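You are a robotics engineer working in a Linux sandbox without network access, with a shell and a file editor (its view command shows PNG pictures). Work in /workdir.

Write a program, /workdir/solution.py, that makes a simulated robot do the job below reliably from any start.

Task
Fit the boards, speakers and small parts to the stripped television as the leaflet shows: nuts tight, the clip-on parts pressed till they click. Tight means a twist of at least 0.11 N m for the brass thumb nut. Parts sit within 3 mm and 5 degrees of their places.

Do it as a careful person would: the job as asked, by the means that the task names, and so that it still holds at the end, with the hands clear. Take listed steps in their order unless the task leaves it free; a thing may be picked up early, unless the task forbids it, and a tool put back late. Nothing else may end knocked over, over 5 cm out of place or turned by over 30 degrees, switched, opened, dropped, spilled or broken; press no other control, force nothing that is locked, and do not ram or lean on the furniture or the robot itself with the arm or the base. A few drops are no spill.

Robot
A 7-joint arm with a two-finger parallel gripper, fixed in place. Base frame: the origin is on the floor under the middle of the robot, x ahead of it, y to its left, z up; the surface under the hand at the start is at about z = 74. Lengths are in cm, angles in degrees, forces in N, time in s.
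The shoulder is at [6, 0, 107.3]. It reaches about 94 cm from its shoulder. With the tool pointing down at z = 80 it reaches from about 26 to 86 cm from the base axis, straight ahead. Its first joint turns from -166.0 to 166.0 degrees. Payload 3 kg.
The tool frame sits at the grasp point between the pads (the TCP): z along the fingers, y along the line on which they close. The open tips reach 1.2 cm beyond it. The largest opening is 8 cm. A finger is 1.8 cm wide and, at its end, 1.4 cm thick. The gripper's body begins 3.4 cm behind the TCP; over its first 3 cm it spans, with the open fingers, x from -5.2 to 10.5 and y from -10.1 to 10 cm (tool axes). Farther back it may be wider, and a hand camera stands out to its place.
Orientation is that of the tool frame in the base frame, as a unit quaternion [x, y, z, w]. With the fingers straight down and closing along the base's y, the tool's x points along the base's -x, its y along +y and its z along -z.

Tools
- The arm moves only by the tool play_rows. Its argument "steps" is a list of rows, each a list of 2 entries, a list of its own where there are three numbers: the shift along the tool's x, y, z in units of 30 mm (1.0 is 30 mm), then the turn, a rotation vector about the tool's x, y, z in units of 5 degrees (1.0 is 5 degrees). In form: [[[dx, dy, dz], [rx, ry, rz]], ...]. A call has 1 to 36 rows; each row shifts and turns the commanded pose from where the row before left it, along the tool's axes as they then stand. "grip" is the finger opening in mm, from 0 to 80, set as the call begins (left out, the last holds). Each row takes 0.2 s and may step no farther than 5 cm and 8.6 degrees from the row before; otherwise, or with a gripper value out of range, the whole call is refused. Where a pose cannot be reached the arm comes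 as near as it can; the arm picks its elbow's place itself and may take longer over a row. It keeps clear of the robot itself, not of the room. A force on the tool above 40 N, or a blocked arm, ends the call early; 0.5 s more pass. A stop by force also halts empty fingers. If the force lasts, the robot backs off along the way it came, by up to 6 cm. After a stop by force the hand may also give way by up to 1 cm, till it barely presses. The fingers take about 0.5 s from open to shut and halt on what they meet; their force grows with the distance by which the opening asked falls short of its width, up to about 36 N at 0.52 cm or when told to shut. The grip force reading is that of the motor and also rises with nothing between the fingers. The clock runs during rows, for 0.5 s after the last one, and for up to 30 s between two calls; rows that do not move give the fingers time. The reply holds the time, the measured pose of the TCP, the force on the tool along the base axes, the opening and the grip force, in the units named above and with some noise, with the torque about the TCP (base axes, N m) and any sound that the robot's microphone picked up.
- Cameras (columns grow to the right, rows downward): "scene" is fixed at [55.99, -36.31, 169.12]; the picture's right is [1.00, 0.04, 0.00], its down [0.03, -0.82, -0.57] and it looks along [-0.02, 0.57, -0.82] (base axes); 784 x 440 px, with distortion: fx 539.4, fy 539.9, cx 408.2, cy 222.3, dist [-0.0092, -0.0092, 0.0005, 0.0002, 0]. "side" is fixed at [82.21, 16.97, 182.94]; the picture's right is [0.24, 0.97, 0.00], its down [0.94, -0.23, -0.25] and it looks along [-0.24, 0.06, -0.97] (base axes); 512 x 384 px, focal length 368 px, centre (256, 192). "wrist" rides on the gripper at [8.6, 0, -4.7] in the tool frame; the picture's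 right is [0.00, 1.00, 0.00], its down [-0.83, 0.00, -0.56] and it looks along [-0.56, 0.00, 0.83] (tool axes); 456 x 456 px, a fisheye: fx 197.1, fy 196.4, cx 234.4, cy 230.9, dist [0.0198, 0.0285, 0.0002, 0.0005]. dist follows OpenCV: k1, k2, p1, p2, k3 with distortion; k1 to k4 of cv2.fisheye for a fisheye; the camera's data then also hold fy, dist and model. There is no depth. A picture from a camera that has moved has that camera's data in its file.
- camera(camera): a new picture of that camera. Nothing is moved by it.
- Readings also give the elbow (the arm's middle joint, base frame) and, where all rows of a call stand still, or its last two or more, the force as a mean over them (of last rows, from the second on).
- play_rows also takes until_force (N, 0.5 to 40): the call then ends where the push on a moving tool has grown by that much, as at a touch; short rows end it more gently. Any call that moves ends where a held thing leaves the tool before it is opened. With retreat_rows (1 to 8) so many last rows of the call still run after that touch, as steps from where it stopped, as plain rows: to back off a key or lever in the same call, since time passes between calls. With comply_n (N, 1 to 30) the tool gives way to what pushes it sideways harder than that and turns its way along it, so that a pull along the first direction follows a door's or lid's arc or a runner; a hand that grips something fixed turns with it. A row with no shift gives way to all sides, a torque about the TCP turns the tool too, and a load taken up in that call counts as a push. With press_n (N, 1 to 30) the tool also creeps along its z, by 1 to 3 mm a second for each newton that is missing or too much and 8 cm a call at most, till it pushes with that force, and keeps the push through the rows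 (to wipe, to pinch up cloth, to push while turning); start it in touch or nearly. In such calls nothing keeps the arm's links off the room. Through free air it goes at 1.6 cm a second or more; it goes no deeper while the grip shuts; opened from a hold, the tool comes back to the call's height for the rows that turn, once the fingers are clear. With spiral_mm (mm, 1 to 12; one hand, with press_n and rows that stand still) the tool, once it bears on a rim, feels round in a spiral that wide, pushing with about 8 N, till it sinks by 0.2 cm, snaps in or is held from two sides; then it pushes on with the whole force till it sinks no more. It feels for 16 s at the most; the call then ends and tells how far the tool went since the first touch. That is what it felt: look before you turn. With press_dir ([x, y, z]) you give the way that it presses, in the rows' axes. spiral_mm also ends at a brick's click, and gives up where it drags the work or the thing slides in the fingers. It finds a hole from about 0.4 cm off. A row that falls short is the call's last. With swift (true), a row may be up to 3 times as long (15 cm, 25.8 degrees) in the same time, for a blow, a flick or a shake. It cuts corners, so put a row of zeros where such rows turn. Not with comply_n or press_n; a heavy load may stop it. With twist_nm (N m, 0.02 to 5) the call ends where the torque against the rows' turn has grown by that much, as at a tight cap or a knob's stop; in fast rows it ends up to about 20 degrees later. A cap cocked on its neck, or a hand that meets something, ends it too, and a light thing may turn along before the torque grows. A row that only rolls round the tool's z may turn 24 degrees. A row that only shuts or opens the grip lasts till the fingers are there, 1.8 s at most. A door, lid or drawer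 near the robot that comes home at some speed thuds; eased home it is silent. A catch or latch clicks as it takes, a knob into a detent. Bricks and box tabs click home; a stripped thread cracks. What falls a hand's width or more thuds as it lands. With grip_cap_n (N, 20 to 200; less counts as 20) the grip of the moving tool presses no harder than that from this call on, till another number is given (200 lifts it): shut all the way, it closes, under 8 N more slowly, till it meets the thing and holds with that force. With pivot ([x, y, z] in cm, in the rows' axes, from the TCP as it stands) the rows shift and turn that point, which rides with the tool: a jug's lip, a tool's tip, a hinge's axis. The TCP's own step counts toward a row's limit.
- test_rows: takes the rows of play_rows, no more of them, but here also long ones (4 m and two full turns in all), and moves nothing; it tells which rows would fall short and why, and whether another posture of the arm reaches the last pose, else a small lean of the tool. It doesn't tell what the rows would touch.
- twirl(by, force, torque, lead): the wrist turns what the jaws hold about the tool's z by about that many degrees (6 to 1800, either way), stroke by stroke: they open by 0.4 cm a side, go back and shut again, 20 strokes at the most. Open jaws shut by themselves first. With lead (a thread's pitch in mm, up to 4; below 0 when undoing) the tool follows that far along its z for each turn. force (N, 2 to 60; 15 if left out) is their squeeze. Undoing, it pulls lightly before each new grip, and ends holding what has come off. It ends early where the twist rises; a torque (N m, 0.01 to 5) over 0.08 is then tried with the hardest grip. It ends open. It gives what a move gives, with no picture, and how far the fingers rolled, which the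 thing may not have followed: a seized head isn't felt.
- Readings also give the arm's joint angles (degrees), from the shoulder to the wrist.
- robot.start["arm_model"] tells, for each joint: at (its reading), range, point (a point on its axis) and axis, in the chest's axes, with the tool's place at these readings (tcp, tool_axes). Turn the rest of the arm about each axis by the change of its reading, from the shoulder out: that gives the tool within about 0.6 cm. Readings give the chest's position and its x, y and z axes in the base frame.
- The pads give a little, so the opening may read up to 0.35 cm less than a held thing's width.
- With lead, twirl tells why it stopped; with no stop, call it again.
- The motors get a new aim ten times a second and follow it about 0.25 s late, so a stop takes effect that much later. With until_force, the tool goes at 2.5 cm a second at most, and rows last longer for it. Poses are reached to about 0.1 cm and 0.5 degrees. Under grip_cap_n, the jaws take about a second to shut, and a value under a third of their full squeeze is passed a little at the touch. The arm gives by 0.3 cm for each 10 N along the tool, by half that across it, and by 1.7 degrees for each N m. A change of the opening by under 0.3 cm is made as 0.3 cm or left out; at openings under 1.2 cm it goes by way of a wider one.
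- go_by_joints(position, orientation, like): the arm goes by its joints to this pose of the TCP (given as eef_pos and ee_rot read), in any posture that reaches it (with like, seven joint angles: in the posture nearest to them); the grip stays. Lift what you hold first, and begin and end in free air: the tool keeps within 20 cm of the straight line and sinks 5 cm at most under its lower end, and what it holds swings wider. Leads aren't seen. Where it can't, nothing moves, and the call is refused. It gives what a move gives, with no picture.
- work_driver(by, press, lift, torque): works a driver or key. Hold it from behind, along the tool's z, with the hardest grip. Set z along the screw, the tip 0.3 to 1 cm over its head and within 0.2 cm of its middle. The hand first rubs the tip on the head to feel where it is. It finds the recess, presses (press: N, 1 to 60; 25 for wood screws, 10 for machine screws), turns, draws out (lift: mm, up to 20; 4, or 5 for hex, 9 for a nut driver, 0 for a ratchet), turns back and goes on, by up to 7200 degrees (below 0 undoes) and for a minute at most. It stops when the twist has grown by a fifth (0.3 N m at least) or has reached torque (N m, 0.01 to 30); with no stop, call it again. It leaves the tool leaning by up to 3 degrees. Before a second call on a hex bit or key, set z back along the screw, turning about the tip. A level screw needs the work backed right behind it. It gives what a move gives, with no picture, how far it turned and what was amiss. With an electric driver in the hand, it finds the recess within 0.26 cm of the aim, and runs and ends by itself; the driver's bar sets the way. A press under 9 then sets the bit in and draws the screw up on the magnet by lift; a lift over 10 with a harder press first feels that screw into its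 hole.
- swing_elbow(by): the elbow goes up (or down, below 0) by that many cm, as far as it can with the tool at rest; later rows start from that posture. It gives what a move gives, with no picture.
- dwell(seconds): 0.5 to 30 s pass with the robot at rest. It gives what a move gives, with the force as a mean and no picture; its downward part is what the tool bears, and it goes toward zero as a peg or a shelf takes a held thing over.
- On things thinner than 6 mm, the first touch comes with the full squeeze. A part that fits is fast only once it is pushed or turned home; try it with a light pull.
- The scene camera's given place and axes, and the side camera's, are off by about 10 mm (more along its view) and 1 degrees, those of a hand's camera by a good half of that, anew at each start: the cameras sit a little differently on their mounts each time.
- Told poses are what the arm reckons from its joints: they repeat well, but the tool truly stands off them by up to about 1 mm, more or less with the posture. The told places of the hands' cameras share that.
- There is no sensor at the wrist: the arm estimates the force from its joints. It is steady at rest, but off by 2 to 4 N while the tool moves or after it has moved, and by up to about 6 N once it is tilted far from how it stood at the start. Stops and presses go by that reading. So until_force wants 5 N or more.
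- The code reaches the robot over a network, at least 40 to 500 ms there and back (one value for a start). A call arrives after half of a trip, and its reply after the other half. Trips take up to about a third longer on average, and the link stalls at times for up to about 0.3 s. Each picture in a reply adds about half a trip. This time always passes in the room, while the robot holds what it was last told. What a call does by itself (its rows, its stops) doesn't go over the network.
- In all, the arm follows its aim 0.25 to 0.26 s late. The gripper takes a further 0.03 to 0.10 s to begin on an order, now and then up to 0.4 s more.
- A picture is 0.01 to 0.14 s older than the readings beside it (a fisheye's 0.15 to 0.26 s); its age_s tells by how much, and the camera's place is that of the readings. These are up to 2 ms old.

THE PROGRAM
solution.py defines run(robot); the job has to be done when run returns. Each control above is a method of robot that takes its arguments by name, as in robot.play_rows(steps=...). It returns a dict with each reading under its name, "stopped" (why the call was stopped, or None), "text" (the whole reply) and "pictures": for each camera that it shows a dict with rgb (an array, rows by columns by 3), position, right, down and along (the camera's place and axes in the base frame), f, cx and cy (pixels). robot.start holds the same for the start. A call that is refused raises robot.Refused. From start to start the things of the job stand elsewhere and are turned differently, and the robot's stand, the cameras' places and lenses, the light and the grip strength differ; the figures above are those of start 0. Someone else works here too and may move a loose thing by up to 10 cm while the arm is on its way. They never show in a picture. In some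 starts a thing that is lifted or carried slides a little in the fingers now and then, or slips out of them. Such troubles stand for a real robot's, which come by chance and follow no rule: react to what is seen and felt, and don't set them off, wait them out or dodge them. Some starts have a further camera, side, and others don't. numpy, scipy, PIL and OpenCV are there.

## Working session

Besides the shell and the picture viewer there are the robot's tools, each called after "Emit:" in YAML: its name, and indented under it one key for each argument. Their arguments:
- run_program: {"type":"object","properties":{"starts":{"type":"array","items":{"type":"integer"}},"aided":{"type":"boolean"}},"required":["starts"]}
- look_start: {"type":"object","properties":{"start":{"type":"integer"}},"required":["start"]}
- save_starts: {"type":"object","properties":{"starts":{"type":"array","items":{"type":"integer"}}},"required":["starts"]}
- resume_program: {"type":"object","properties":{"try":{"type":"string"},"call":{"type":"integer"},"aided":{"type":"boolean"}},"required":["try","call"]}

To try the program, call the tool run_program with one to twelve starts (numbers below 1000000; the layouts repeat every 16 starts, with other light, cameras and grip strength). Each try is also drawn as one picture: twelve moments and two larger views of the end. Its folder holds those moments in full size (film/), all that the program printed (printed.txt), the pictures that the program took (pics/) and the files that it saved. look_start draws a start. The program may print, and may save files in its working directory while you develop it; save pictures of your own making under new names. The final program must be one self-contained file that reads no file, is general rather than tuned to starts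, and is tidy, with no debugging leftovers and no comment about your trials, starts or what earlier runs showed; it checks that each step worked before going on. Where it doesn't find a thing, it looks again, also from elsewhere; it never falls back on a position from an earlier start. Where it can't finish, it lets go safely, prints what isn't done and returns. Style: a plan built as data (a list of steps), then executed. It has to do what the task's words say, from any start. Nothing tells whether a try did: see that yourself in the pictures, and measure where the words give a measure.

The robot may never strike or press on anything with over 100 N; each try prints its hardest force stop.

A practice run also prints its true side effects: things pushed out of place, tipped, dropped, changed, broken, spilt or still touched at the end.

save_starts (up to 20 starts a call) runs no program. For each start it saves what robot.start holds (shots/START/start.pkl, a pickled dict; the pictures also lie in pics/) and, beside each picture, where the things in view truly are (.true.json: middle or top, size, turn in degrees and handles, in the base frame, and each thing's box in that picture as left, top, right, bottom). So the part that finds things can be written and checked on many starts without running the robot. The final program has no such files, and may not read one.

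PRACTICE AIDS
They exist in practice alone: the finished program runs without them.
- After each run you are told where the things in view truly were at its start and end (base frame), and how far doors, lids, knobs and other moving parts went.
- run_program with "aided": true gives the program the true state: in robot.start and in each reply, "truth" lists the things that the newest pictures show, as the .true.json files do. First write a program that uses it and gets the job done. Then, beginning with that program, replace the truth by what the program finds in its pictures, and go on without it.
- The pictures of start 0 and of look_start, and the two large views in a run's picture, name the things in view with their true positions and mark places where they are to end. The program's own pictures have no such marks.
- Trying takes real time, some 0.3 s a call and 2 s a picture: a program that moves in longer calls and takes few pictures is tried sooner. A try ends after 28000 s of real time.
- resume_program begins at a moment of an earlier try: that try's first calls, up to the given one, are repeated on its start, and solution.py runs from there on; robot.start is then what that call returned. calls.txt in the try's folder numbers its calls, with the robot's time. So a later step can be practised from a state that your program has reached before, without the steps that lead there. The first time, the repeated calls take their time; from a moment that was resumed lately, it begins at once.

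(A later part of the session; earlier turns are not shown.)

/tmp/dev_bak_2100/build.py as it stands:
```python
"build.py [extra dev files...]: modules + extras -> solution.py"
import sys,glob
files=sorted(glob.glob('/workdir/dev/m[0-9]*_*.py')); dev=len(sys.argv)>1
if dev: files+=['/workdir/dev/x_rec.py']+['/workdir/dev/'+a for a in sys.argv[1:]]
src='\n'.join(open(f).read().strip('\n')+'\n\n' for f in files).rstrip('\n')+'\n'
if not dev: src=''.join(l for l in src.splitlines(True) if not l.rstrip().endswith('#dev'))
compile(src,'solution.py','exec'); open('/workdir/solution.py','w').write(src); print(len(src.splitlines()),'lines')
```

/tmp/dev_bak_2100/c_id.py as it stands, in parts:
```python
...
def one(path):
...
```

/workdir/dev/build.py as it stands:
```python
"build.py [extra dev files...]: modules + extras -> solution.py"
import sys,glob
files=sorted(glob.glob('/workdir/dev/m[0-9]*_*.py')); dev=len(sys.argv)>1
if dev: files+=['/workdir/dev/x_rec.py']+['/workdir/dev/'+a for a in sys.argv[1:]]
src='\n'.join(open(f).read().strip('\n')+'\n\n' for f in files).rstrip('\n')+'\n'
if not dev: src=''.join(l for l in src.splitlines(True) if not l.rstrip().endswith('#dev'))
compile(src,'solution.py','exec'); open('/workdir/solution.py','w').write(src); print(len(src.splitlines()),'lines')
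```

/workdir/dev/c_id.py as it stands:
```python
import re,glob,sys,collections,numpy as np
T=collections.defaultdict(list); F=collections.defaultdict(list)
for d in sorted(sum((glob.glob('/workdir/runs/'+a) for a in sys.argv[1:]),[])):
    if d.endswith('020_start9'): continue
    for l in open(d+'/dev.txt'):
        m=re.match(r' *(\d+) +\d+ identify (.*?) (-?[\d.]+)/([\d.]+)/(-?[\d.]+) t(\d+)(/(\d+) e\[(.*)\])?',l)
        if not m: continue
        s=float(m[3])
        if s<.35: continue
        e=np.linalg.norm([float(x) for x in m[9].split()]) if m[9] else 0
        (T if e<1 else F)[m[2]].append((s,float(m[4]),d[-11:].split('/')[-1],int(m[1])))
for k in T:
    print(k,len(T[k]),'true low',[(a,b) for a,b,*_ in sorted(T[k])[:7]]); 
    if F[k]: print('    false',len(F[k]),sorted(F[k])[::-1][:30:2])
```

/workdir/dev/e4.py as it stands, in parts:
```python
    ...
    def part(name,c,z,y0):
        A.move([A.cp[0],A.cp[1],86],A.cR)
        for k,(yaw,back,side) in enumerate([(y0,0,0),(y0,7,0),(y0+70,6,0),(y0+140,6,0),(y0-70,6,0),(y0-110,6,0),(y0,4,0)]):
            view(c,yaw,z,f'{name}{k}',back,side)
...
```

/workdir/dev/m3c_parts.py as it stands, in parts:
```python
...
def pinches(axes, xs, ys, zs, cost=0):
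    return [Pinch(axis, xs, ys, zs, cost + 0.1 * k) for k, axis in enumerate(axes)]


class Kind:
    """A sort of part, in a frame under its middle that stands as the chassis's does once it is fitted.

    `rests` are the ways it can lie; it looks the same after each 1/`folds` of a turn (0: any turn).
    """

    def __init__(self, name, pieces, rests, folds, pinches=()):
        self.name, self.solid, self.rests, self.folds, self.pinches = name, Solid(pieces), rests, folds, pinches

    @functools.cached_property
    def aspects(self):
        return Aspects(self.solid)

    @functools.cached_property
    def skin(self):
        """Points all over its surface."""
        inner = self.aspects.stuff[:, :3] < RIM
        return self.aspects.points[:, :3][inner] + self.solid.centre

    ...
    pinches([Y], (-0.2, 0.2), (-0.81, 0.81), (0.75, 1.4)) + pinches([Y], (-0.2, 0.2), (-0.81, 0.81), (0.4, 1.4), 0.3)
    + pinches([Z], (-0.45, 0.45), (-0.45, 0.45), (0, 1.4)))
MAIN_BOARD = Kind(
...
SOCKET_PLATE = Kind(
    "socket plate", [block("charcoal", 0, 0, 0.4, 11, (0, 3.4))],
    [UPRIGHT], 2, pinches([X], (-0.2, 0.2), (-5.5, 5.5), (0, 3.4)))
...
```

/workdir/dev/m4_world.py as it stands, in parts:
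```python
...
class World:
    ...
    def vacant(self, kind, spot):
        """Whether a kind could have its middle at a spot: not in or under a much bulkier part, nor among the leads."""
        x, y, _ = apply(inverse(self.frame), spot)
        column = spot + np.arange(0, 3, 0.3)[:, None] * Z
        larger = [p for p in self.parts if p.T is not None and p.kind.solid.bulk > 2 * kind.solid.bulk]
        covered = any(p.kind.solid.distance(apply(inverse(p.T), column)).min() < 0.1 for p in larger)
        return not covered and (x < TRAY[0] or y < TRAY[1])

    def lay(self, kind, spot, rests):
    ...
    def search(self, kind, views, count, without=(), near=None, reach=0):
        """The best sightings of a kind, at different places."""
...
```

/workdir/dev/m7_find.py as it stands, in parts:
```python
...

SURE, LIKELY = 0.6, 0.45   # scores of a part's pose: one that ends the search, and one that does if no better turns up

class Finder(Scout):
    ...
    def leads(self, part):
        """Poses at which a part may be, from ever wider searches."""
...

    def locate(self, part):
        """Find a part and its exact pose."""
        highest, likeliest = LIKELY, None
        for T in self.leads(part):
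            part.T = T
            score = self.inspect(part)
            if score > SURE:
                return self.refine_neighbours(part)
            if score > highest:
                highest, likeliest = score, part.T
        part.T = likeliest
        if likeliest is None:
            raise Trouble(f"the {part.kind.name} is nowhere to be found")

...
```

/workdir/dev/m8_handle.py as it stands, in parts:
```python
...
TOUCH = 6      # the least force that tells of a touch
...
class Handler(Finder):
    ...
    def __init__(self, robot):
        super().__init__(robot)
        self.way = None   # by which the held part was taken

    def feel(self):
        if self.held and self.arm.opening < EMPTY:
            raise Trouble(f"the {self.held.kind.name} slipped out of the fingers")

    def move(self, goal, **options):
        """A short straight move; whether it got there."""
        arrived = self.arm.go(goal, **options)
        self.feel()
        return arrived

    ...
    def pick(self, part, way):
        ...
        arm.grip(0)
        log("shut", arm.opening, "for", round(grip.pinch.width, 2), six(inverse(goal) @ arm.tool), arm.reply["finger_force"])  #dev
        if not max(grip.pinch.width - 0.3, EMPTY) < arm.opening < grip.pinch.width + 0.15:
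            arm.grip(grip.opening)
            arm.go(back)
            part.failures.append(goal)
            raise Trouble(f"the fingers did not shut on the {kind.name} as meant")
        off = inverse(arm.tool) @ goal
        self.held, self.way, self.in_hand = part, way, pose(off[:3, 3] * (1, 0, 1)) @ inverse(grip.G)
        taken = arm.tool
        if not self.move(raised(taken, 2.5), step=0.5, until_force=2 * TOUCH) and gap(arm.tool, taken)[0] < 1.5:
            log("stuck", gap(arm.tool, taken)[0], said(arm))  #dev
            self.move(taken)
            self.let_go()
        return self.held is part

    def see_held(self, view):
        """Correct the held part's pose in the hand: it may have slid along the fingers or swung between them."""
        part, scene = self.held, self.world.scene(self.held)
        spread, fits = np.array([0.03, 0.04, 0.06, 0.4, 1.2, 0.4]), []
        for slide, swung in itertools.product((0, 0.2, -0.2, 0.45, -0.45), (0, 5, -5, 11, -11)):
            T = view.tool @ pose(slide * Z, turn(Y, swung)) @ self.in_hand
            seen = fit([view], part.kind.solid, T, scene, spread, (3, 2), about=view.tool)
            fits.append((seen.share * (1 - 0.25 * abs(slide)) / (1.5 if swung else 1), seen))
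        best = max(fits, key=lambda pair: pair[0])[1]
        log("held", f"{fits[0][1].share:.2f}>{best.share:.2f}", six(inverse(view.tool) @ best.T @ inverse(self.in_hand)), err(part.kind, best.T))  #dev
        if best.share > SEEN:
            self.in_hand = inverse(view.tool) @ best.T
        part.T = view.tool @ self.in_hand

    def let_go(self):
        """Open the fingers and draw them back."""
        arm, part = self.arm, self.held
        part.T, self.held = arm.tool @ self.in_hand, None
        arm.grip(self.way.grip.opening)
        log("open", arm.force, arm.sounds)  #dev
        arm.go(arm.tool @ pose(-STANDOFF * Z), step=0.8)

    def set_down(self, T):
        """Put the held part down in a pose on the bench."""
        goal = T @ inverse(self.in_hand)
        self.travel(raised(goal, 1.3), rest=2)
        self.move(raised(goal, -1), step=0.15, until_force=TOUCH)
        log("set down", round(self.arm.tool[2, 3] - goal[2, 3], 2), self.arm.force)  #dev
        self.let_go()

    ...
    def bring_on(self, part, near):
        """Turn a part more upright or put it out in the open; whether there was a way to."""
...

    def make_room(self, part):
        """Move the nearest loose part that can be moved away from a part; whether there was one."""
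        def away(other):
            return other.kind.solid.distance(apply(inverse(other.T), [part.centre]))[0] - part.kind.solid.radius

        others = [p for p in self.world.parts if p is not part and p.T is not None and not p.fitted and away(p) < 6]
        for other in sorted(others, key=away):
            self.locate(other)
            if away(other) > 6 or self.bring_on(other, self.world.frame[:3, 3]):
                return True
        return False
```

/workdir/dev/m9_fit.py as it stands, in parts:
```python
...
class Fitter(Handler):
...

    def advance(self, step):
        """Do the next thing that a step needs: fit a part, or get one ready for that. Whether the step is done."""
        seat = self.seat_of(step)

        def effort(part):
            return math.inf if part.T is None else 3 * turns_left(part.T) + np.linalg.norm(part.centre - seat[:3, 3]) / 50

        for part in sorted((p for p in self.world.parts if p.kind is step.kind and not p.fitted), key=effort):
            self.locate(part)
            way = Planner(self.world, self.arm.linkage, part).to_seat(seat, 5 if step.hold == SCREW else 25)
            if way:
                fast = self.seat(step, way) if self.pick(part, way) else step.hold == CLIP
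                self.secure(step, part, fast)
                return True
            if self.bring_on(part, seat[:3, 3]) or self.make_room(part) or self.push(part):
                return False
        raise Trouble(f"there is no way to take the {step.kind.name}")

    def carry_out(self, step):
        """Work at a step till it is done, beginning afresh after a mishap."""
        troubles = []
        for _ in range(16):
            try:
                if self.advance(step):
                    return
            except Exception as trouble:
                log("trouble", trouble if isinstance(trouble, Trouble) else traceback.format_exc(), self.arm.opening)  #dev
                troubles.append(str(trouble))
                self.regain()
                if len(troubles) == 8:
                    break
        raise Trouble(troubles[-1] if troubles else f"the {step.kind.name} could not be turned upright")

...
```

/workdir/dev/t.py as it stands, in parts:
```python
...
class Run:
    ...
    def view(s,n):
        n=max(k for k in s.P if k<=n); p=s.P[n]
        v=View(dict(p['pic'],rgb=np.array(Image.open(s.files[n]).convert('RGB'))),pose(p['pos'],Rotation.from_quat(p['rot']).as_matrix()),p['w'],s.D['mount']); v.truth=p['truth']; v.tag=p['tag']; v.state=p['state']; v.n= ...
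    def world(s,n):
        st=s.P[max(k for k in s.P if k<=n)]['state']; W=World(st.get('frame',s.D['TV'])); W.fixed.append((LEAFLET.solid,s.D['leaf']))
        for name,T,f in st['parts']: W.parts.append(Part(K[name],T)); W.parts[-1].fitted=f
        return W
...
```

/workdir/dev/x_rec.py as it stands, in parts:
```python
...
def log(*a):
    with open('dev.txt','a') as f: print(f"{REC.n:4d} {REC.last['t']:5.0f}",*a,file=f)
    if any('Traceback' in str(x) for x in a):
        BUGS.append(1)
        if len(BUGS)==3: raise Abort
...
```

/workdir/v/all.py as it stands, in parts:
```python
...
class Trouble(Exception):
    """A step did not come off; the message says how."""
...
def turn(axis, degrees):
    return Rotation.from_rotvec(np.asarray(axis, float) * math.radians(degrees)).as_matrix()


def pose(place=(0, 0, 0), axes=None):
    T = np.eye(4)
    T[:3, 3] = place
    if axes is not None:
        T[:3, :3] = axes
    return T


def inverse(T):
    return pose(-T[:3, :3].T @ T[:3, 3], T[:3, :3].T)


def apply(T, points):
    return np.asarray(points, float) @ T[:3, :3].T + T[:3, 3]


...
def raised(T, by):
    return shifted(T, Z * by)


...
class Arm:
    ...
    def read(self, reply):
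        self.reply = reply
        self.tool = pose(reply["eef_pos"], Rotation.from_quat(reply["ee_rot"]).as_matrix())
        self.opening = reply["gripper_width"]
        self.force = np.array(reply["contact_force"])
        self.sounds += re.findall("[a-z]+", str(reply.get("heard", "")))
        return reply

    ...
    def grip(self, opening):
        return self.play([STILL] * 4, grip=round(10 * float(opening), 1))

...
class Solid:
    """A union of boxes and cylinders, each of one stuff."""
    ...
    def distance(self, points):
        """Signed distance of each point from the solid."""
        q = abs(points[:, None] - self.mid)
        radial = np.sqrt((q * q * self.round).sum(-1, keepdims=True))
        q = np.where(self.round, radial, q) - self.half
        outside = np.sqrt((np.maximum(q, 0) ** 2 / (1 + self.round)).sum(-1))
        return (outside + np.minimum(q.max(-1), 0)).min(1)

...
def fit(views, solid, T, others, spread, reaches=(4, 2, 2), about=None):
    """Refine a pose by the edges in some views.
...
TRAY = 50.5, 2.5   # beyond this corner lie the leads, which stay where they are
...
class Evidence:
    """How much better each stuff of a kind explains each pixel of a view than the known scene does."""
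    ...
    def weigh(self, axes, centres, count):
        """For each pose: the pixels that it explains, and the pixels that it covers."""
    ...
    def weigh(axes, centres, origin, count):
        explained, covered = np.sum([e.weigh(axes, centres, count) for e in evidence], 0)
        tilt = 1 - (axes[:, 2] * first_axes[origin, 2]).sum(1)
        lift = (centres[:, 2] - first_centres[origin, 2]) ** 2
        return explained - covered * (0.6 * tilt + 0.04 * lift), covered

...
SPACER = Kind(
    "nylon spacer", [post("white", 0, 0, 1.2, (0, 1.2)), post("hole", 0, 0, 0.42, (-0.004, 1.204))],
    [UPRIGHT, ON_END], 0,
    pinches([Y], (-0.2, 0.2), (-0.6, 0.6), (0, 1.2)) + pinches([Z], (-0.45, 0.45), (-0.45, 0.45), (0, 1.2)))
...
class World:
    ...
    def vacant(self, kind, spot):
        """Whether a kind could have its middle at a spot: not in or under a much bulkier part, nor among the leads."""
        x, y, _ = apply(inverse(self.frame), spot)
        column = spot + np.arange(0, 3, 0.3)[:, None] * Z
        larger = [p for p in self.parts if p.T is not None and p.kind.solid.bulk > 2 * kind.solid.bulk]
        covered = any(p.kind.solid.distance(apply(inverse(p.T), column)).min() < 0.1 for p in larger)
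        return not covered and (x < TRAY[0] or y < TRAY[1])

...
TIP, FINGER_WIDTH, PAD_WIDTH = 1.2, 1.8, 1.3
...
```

```bash
cd /workdir/dev; python lg.py 023_start15 12 12 | cut -c1-200; python lg.py 020_start10 13 16 'shut|trouble|pick' | cut -c1-200;  python lg.py 023_start9 4 4 | cut -c1-200; python lg.py 023_start11 12 12 | cut -c1-200
```

```text
# 023_start15
594 1702 == 12 supply board 2791
600 1714 identify supply board 1.11/0.51/0.33 t0/0 e[0 0 -.]
602 1720 pick axY o3.9 G[.2 0 2.9] sl0 tilt0 c0.53 share .52 moved [.03 -.01 .06]
606 1726 shut 2.76 for 2.66 [.02 -.07 0 0 .2 .4] 34.8
608 1735 trouble the arm did not get where it was sent (stop 36: the held thing left the tool; the commanded pose is now the measured one) .0
615 1746 identify supply board 1.01/0.45/0.33 t7/7 e[.1 0 -.]
617 1750 pick axY o3.9 G[-.2 0 2.9] sl0 tilt7 c0.11 share .50 moved [0 -.04 .03]
621 1756 shut 2.76 for 2.66 [0 -.05 -.05 0 -.5 -.1] 35.0
624 1760 held .41>0.41 [.02 .01 -.01 -.1 .6 .1] t1/1 e[.1 -.1 .1]
624 1760 tv .56 [-.02 -.02 -.01] [.1 -.09 -.1]
627 1765 over [.05 -.03 1.06] .73
628 1767 down [.07 -.02 .24] F[-1. 1. 2.] w2.76 stop 10
629 1784 spiral [-.14 -.45 .23] F[-9. -10 9.] w2.76 {went [-.18, -.45, .01]}
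630 1787 press 12 [39.89 40.82 80.54] F[-9. -8. 11.] w2.76
631 1790 press 18 [39.88 40.81 80.44] F[-11. -12. 19.] w2.76 {'heard': 'snap'}
633 1792 open [.3 .9 -.1] ['snap']
638 1801 tv .55 [-.2 -.32 -.01] [.22 -.29 .6]
638 1801 check .45/0.61 [.05 0 .06 0 -.1 -.1] t0/0 e[0 0 -.] ['snap']
# 020_start10
681 1986 == 13 timing board 3548
690 2007 pick axY o2.1 G[-.1 .6 1.6] sl0 tilt1 c0.13 share .62 moved [0 -.04 -.]
694 2014 shut .79 for .9 [.02 -.02 -.05 -.1 -.2 -.1] 34.7
696 2019 trouble the arm did not get where it was sent (stop 12: the held thing left the tool; the commanded pose is now the measured one) .0
715 2064 pick axY o2.1 G[-.1 .6 1.6] sl0 tilt5 c0.26 share .80 moved [0 -.03 -.]
719 2071 shut .79 for .9 [-.02 .02 0 -.1 .1 -.2] 34.9
734 2099 == 14 tin shield 3722
742 2121 pick axY o6.0 G[.1 0 1.9] sl0 tilt0 c0.08 share .51 moved [-.01 .02 .01]
746 2128 shut 4.75 for 4.8 [-.01 .01 .02 .2 .1 .1] 35.3
763 2166 == 15 speaker 3830
771 2186 pick axY o3.8 G[0 .1 1.6] sl0 tilt1 c-.06 share .63 moved [-.01 .02 .01]
775 2194 shut 2.56 for 2.58 [.09 0 .01 .4 .2 -.3] 34.8
792 2229 == 16 speaker 3923
800 2250 pick axY o3.8 G[0 .1 1.6] sl0 tilt0 c0.12 share .67 moved [-.02 .02 -.]
804 2257 shut 2.56 for 2.58 [.02 .07 -.01 -.4 0 .] 34.4
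806 2262 trouble the arm did not get where it was sent (stop 12: the held thing left the tool; the commanded pose is now the measured one) .0
815 2284 pick axY o3.8 G[0 .1 1.6] sl0 tilt0 c0.06 share .60 moved [-.01 .03 .02]
819 2291 shut 2.56 for 2.58 [-.06 .07 .06 0 .4 .] 34.9
# 023_start9
206 480 == 4 main board 834
212 492 identify main board 1.07/0.32/0.41 t9/10 e[.1 -.1 -.1]
214 498 pick axY o2.1 G[0 -3. 1.7] sl12 tilt8 c1.81 share .42 moved [.01 -.01 .05]
218 503 shut 1.24 for 1.26 [-.01 -.02 0 -.1 .1 -.2] 44.1
219 505 trouble the main board slipped out of the fingers .0
226 516 identify main board 1.14/0.43/0.44 t9/10 e[.1 -.1 -.1]
228 526 pick axY o2.1 G[0 -3. 1.7] sl12 tilt8 c1.81 share .45 moved [0 -.03 .11]
232 532 shut 1.24 for 1.26 [.03 .01 -.03 -.3 -.2 .3] 44.0
235 538 held .48>0.48 [.02 0 -.03 .5 0 -.4] t0/0 e[0 -.1 -.]
235 538 tv .59 [.02 .02 -.07] [.06 0 -.1]
238 544 over [0 -.04 .93] .7
239 546 down [0 -.03 -.05] F[0 -1. -1.] w1.24 stop 11
240 549 press 12 [53.61 29.4 79.36] F[-4. -4. 12.] w1.24
242 552 open [.5 -.5 -1.2] []
247 560 tv .53 [-.01 .01 -.03] [.05 0 -.1]
247 560 check .52/0.66 [-.02 .05 -.07 .2 0 .1] t0/0 e[.1 0 -.1] []
# 023_start11
567 1619 == 12 supply board 2722
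573 1633 identify supply board 1.10/0.55/0.23 t6/6 e[0 0 .1]
575 1638 pick axY o3.9 G[-.2 0 2.9] sl0 tilt6 c0.15 share .51 moved [-.01 -.02 .02]
579 1644 shut 2.75 for 2.66 [.05 .06 .01 .4 0 .] 40.1
582 1649 held .22>0.43 [.03 .04 .48 -.2 1.7 .1] t2/2 e[0 -.1 .]
582 1649 tv .51 [-.01 -.04 -.01] [-.01 -.15 -.5]
585 1654 over [.08 -.02 1.03] .73
586 1656 down [.02 -.02 .23] F[0 0 1.] w2.72 stop 10
587 1659 press 12 [62.57 15.99 80.97] F[-3. -1. 10.] w2.72
588 1662 press 18 [62.51 15.94 80.84] F[-6. -2. 17.] w2.72 {'heard': 'snap', }
590 1665 open [.6 -.2 1.2] ['snap']
595 1672 tv .45 [.04 .03 -.02] [-.04 -.1 -.4]
595 1672 check .42/0.58 [0 -.01 .04 0 .3 .1] t0/0 e[0 .1 -.] ['snap']
```

```bash
cd /workdir/dev; export OMP_NUM_THREADS=1 OPENBLAS_NUM_THREADS=1; cat > c_q.py <<'E'
exec(open('/workdir/dev/t.py').read())
for name,ns in (('023_start15',(460,469,478,504)),('020_start3',(402,410,445))):
  R=Run(name)
  for n in ns:
    v=R.view(n); W=R.world(n); st=v.state; part=W.parts[st['held']]; 
    H=R.view(ns[0] if n!=ns[-1] else n).state['in_hand']
    scene=W.scene(part); ev=Evidence(v,scene,part.kind)
    spread=np.array([0.03, 0.04, 0.06, 0.4, 1.2, 0.4]); F=[]
    for slide,swung in itertools.product(np.arange(-.4,1.9,.2),(0,5,-5,11,-11,17,-17)):
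        T=v.tool@pose(slide*Z,turn(Y,swung))@H
        s=fit([v],part.kind.solid,T,scene,spread,(3,2),about=v.tool)
        ex,cov=ev.weigh(s.T[None,:3,:3],apply(s.T,part.kind.solid.centre)[None],600)
        D=inverse(v.tool)@s.T@inverse(H)
        F.append((round(s.share,2),round(s.found),round(float(ex[0])),round(slide,1),swung,D[:3,3].round(2),Rotation.from_matrix(D[:3,:3]).as_rotvec(degrees=True).round(0)))
    print(name,n)
    for f in sorted(F,key=lambda f:-f[0])[:4]: print('   ',*f)
    print('  by colour',*max(F,key=lambda f:f[2]))
E
python c_q.py | cut -c1-170
```

```text
023_start15 460
    0.82 152 953 1.0 0 [-0.03  0.02  1.05] [-0. -1. -0.]
    0.82 152 951 1.2 0 [-0.05  0.02  1.08] [-0. -1. -0.]
    0.8 147 948 0.8 0 [-0.02  0.01  0.99] [-0. -0. -0.]
    0.79 147 916 0.8 5 [-0.04  0.02  0.94] [-0.  1. -0.]
  by colour 0.76 125 1517 1.4 -5 [0.04 0.01 1.24] [ 0. -3. -0.]
023_start15 469
    0.84 158 930 1.0 0 [-0.02 -0.01  1.  ] [1. 1. 0.]
    0.84 153 928 1.0 5 [-0.05 -0.01  0.98] [1. 2. 0.]
    0.83 157 920 0.8 5 [-0.03 -0.01  0.94] [1. 2. 0.]
    0.83 155 948 1.2 0 [-0.03 -0.01  1.06] [1. 0. 0.]
  by colour 0.66 75 1492 0.6 -11 [ 0.01 -0.01  0.52] [ 0. -9.  0.]
023_start15 478
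    0.85 151 983 1.0 5 [-0.03  0.01  0.98] [-0.  5.  0.]
    0.84 153 977 0.8 5 [-0.01  0.01  0.94] [-0.  5.  0.]
    0.82 144 975 1.0 11 [-0.08 -0.    1.12] [0. 8. 0.]
    0.81 146 989 1.2 5 [0.02 0.   1.2 ] [0. 7. 0.]
  by colour 0.45 55 1556 1.4 -11 [ 0.08 -0.01  1.4 ] [-0. -9.  0.]
023_start15 504
    0.87 164 1536 0.2 0 [-0.06  0.01  0.14] [-0.  0. -0.]
    0.87 161 1641 0.2 5 [-0.08  0.02  0.18] [-0.  1. -0.]
    0.86 162 1561 0.0 0 [-0.03  0.01  0.06] [-0. -0.  0.]
    0.86 161 1516 0.0 5 [-0.05  0.01  0.09] [-0.  1. -0.]
  by colour 0.83 153 1643 0.4 0 [-0.03  0.02  0.3 ] [ 0.  1. -0.]
020_start3 402
    0.65 64 502 0.6 -17 [-0.    0.06  0.61] [ -1. -17.   0.]
    0.64 60 549 0.2 -17 [0.   0.05 0.23] [ -1. -17.   0.]
    0.63 59 792 0.4 -11 [-0.    0.03  0.43] [ -1. -11.   0.]
    0.63 62 794 0.6 -11 [0.   0.05 0.63] [ -1. -11.   0.]
  by colour 0.34 62 1306 1.6 0 [-0.02  0.08  1.53] [-0.  1. -0.]
020_start3 410
    0.79 138 852 1.4 0 [0.   0.02 1.29] [-0.  0.  0.]
    0.78 135 865 1.2 0 [0.03 0.02 1.24] [-0.  1.  0.]
    0.77 136 491 1.0 0 [-0.    0.01  1.03] [-0. -1.  0.]
    0.77 134 810 1.0 5 [-0.03  0.02  1.13] [-1.  2.  0.]
  by colour 0.67 62 1219 1.0 -11 [0.03 0.01 0.94] [-0. -9.  0.]
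020_start3 445
    0.86 130 556 -0.4 -5 [ 0.   -0.   -0.43] [-0. -3.  0.]
    0.85 134 527 -0.2 0 [ 0.01  0.   -0.2 ] [-0. -0.  0.]
    0.84 133 494 -0.2 5 [-0.01  0.01 -0.18] [-0.  1.  0.]
    0.83 132 493 -0.4 0 [ 0.03  0.   -0.34] [-0. -1.  0.]
  by colour 0.67 115 1455 0.6 5 [-0.    0.07  0.43] [-0.  5. -1.]
```

```bash
cd /workdir/dev; cp m*.py bak/; python - <<'E'
import re
def sub(f,a,b):
    s=open(f).read(); assert s.count(a)==1,(f,a,s.count(a)); open(f,'w').write(s.replace(a,b))
# 1 phantoms
sub('m4_world.py','''        """Whether a kind could have its middle at a spot: not in or under a much bulkier part, nor among the leads."""
''','''        """Whether a kind could have its middle at a spot: off the leads and the leaflet, not under a bulkier part."""
''')
sub('m4_world.py','''        return not covered and (x < TRAY[0] or y < TRAY[1])
''','''        printed = any(leaflet.distance(apply(inverse(T), [spot]))[0] < 3 for leaflet, T in self.fixed[2:])
        return not covered and not printed and (x < TRAY[0] or y < TRAY[1])
''')
sub('m3c_parts.py','''    `rests` are the ways it can lie; it looks the same after each 1/`folds` of a turn (0: any turn).
    """

    def __init__(self, name, pieces, rests, folds, pinches=()):
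        self.name, self.solid, self.rests, self.folds, self.pinches = name, Solid(pieces), rests, folds, pinches
''','''    `rests` are the ways it can lie; it looks the same after each 1/`folds` of a turn (0: any turn).
    A pose that scores more than `sure` ends a search for it.
    """

    def __init__(self, name, pieces, rests, folds, pinches=(), sure=0.9):
        self.name, self.solid, self.rests, self.folds = name, Solid(pieces), rests, folds
        self.pinches, self.sure = pinches, sure
''')
sub('m3c_parts.py','''    + pinches([Z], (-0.45, 0.45), (-0.45, 0.45), (0, 1.4)))''','''    + pinches([Z], (-0.45, 0.45), (-0.45, 0.45), (0, 1.4)), sure=0.6)''')
sub('m7_find.py','''SURE, LIKELY = 0.6, 0.45   # scores of a part's pose: one that ends the search, and one that does if no better turns up''','''LIKELY = 0.45   # the score of a part's pose that will do if no better turns up''')
sub('m7_find.py','''    def locate(self, part):
        """Find a part and its exact pose."""''','''    def locate(self, part, doubt=0):
        """Find a part and its exact pose; the more doubt there is, the better a pose must score to end the search."""''')
sub('m7_find.py','if score > SURE:','if score > part.kind.sure + doubt:')
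sub('m9_fit.py','def advance(self, step):','def advance(self, step, doubt):')
sub('m9_fit.py','''            self.locate(part)
            way =''','''            self.locate(part, doubt)
            if part.failures and self.make_room(part, 3):
                return False
            way =''')
sub('m9_fit.py','self.make_room(part) or','self.make_room(part, 6) or')
sub('m9_fit.py','if self.advance(step):','if self.advance(step, 0.15 * max(len(troubles) - 1, 0)):')
# 2 room
sub('m8_handle.py','''    def make_room(self, part):
        """Move the nearest loose part that can be moved away from a part; whether there was one."""''','''    def make_room(self, part, room):
        """Take away the nearest loose part that lies within some room round a part; whether there was one."""''')
sub('m8_handle.py','''        others = [p for p in self.world.parts if p is not part and p.T is not None and not p.fitted and away(p) < 6]
        for other in sorted(others, key=away):
            self.locate(other)
            if away(other) > 6 or self.bring_on(other, self.world.frame[:3, 3]):
                return True
''','''        others = [p for p in self.world.parts if p is not part and p.T is not None and not p.fitted and away(p) < room]
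        for other in sorted((p for p in others if p.kind is not SOCKET_PLATE), key=away):
            self.locate(other)
            if away(other) > room or self.bring_on(other, self.world.frame[:3, 3]):
                part.failures.clear()
                return True
''')
# 3 slides
sub('m8_handle.py','''        self.way = None   # by which the held part was taken
''','''        self.way = self.width = None   # by which the held part was taken, and the opening then
''')
sub('m8_handle.py','''    def move(self, goal, **options):''','''    def check_hold(self):
        """The pads sink in more when a part slides toward their tips; out of a deep grip that is too far to go on."""
        self.feel()
        pinch = self.way.grip.pinch
        depth = TIP - apply(self.in_hand, pinch.mid + pinch.face)[:, 2].min()
        log("hold", round(depth, 2), round(self.width - self.arm.opening, 2))  #dev
        if self.arm.opening < self.width - 0.025 and depth > 1.1:
            self.in_hand = raised(self.in_hand, depth - 0.6)
            raise Trouble(f"the {self.held.kind.name} has slid down between the fingers")

    def move(self, goal, **options):''')
sub('m8_handle.py','''        self.held, self.way, self.in_hand = part, way, pose(off[:3, 3] * (1, 0, 1)) @ inverse(grip.G)
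        taken = arm.tool
''','''        self.in_hand = pose(off[:3, 3] * (1, 0, 1)) @ inverse(grip.G)
        self.held, self.way, self.width, taken = part, way, arm.opening, arm.tool
''')
sub('m8_handle.py','''            self.let_go()
        return self.held is part
''','''            self.let_go()
            return False
        self.check_hold()
        return True
''')
sub('m8_handle.py','''        part, scene = self.held, self.world.scene(self.held)
''','''        self.check_hold()
        part, scene = self.held, self.world.scene(self.held)
''')
sub('m8_handle.py','self.move(raised(goal, -1), step=0.15, until_force=TOUCH)','self.move(raised(goal, -1.5), step=0.15, until_force=TOUCH)')
E
grep -n "SURE" m*.py; python c_id.py '02[03]*' | cut -c1-260
```

```text
nylon spacer 98 true low [(0.76, 0.42), (0.9, 0.51), (0.93, 0.41), (0.93, 0.52), (0.96, 0.56), (0.98, 0.44), (0.99, 0.44)]
    false 21 [(0.87, 0.51, '020_start14', 177), (0.85, 0.56, '023_start12', 222), (0.79, 0.35, '023_start12', 200), (0.7, 0.47, '023_start12', 250), (0.69, 0.44, '023_start12', 215), (0.69, 0.42, '020_start14', 154), (0.64, 0.31, '020_start8', 111), (0.59, 0.2
main board 37 true low [(0.71, 0.16), (1.03, 0.35), (1.05, 0.37), (1.06, 0.35), (1.06, 0.37), (1.07, 0.32), (1.07, 0.35)]
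thumb nut 92 true low [(0.52, 0.33), (0.59, 0.34), (0.61, 0.42), (0.64, 0.42), (0.65, 0.23), (0.66, 0.41), (0.67, 0.4)]
    false 5 [(0.39, 0.16, '020_start10', 437), (0.38, 0.15, '020_start10', 441), (0.36, 0.15, '020_start10', 461)]
socket plate 32 true low [(1.14, 0.51), (1.17, 0.49), (1.17, 0.51), (1.2, 0.54), (1.2, 0.58), (1.23, 0.56), (1.23, 0.63)]
heat sink 30 true low [(1.09, 0.48), (1.12, 0.51), (1.14, 0.51), (1.15, 0.5), (1.15, 0.54), (1.17, 0.55), (1.17, 0.56)]
mains inlet 50 true low [(1.08, 0.48), (1.09, 0.56), (1.11, 0.54), (1.12, 0.56), (1.12, 0.61), (1.13, 0.6), (1.13, 0.6)]
supply board 38 true low [(0.97, 0.41), (0.98, 0.41), (0.98, 0.43), (1.01, 0.43), (1.01, 0.45), (1.01, 0.56), (1.02, 0.54)]
timing board 32 true low [(1.05, 0.43), (1.07, 0.44), (1.09, 0.49), (1.11, 0.46), (1.11, 0.46), (1.12, 0.51), (1.12, 0.51)]
tin shield 31 true low [(0.52, 0.09), (1.2, 0.38), (1.21, 0.4), (1.21, 0.43), (1.21, 0.45), (1.24, 0.49), (1.25, 0.42)]
speaker 69 true low [(0.87, 0.55), (1.14, 0.49), (1.14, 0.49), (1.15, 0.49), (1.22, 0.52), (1.24, 0.5), (1.26, 0.49)]
    false 3 [(0.45, 0.19, '023_start8', 69), (0.39, 0.21, '023_start8', 65)]
cable saddle 96 true low [(0.94, 0.37), (0.94, 0.43), (0.95, 0.43), (0.96, 0.44), (0.96, 0.45), (0.97, 0.44), (0.97, 0.44)]
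    false 2 [(1.02, 0.38, '023_start14', 830)]
key block 32 true low [(0.94, 0.54), (0.96, 0.36), (1.0, 0.51), (1.05, 0.49), (1.05, 0.56), (1.07, 0.42), (1.07, 0.52)]
```

```bash
cd /workdir/dev; export OMP_NUM_THREADS=1 OPENBLAS_NUM_THREADS=1; cat c_st.py; python build.py e15.py; cat > c_q.py <<'E'
exec(open('/workdir/dev/t.py').read())
R=Run('023_start12'); W=R.world(184)
for p in W.parts:
    if p.T is not None: print(p.kind.name,W.vacant(p.kind,p.centre),end='; ')
print()
ns=[n for n in sorted(R.P) if R.P[n]['tag']=='']; print(ns)
V=[R.view(n) for n in ns[1:5]+ns[12:16]]
W=R.world(97); W.parts=[p for p in W.parts if p.kind.solid.bulk>8]
for s in W.search(SPACER,V,10): print(round(s.share,2),apply(inverse(W.frame),s.centre))
E
python c_q.py
```

```text
exec(open('/workdir/dev/t.py').read())
from multiprocessing import Pool
np.set_printoptions(precision=1,suppress=True)
for k in ALLK: k.aspects
def one(name):
    R=Run(name); ns=sorted(R.P); first=[n for n in ns if R.P[n]['state']][0]; V=[R.view(n) for n in ns if n>=first and R.P[n]['tag']=='']; V=V[:4]+V[-4:]
    F=Finder.__new__(Finder); F.world=W=World(R.D['TV']); W.fixed.append((LEAFLET.solid,R.D['leaf'])); F.within_reach=lambda p: np.linalg.norm(p[:2]-(6,0))<95
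    F.enter([s.kind for s in PLAN],V); out=[]; Fi=inverse(W.frame); tr=truths(V)
    for p in W.parts:
        if p.T is None: out.append(p.kind.name+' none'); continue
        ts=[t for t in tr if kind_of(t['name']) is p.kind]
        if p.kind is SOCKET_PLATE: e=np.linalg.norm((apply(Fi,p.centre)-(41.6,-12,0))[:2])
        elif p.kind in (SADDLE,KEY_BLOCK): continue
        else: e=min([np.linalg.norm(p.centre-t['centre']) for t in ts]+[99])
        if e>1: out.append(f"{p.kind.name} {apply(Fi,p.centre)} e{e:.1f}")
    return f"{name} "+' | '.join(out)
if __name__=='__main__':
    with Pool(2) as p:
        for r in p.imap(one,[d.split('/')[-1] for d in sorted(glob.glob('/workdir/runs/020*')+glob.glob('/workdir/runs/019*')) if not d.endswith('020_start9')]): print(r,flush=True)
2153 lines
main board True; supply board True; tin shield True; speaker True; speaker True; timing board True; heat sink True; socket plate True; key block True; mains inlet True; cable saddle True; cable saddle True; thumb nut True; thumb nut True; thumb nut True; thumb nut True; nylon spacer True; nylon spacer True; nylon spacer True; nylon spacer False; 
[1, 3, 5, 7, 9, 11, 13, 15, 17, 19, 21, 23, 29, 31, 33, 35, 37, 39, 41, 43, 45, 47, 49, 51, 53, 55, 57, 59, 61, 63, 65, 67, 69, 71, 73, 75, 77, 79, 81, 83, 85, 87, 90, 92, 94, 96]
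0.64 [ -6.014 -16.367  -0.785]
0.61 [ -6.624 -19.581  -0.917]
0.5 [ 14.527 -22.072  -1.654]
0.47 [-10.669 -21.876  -1.641]
```

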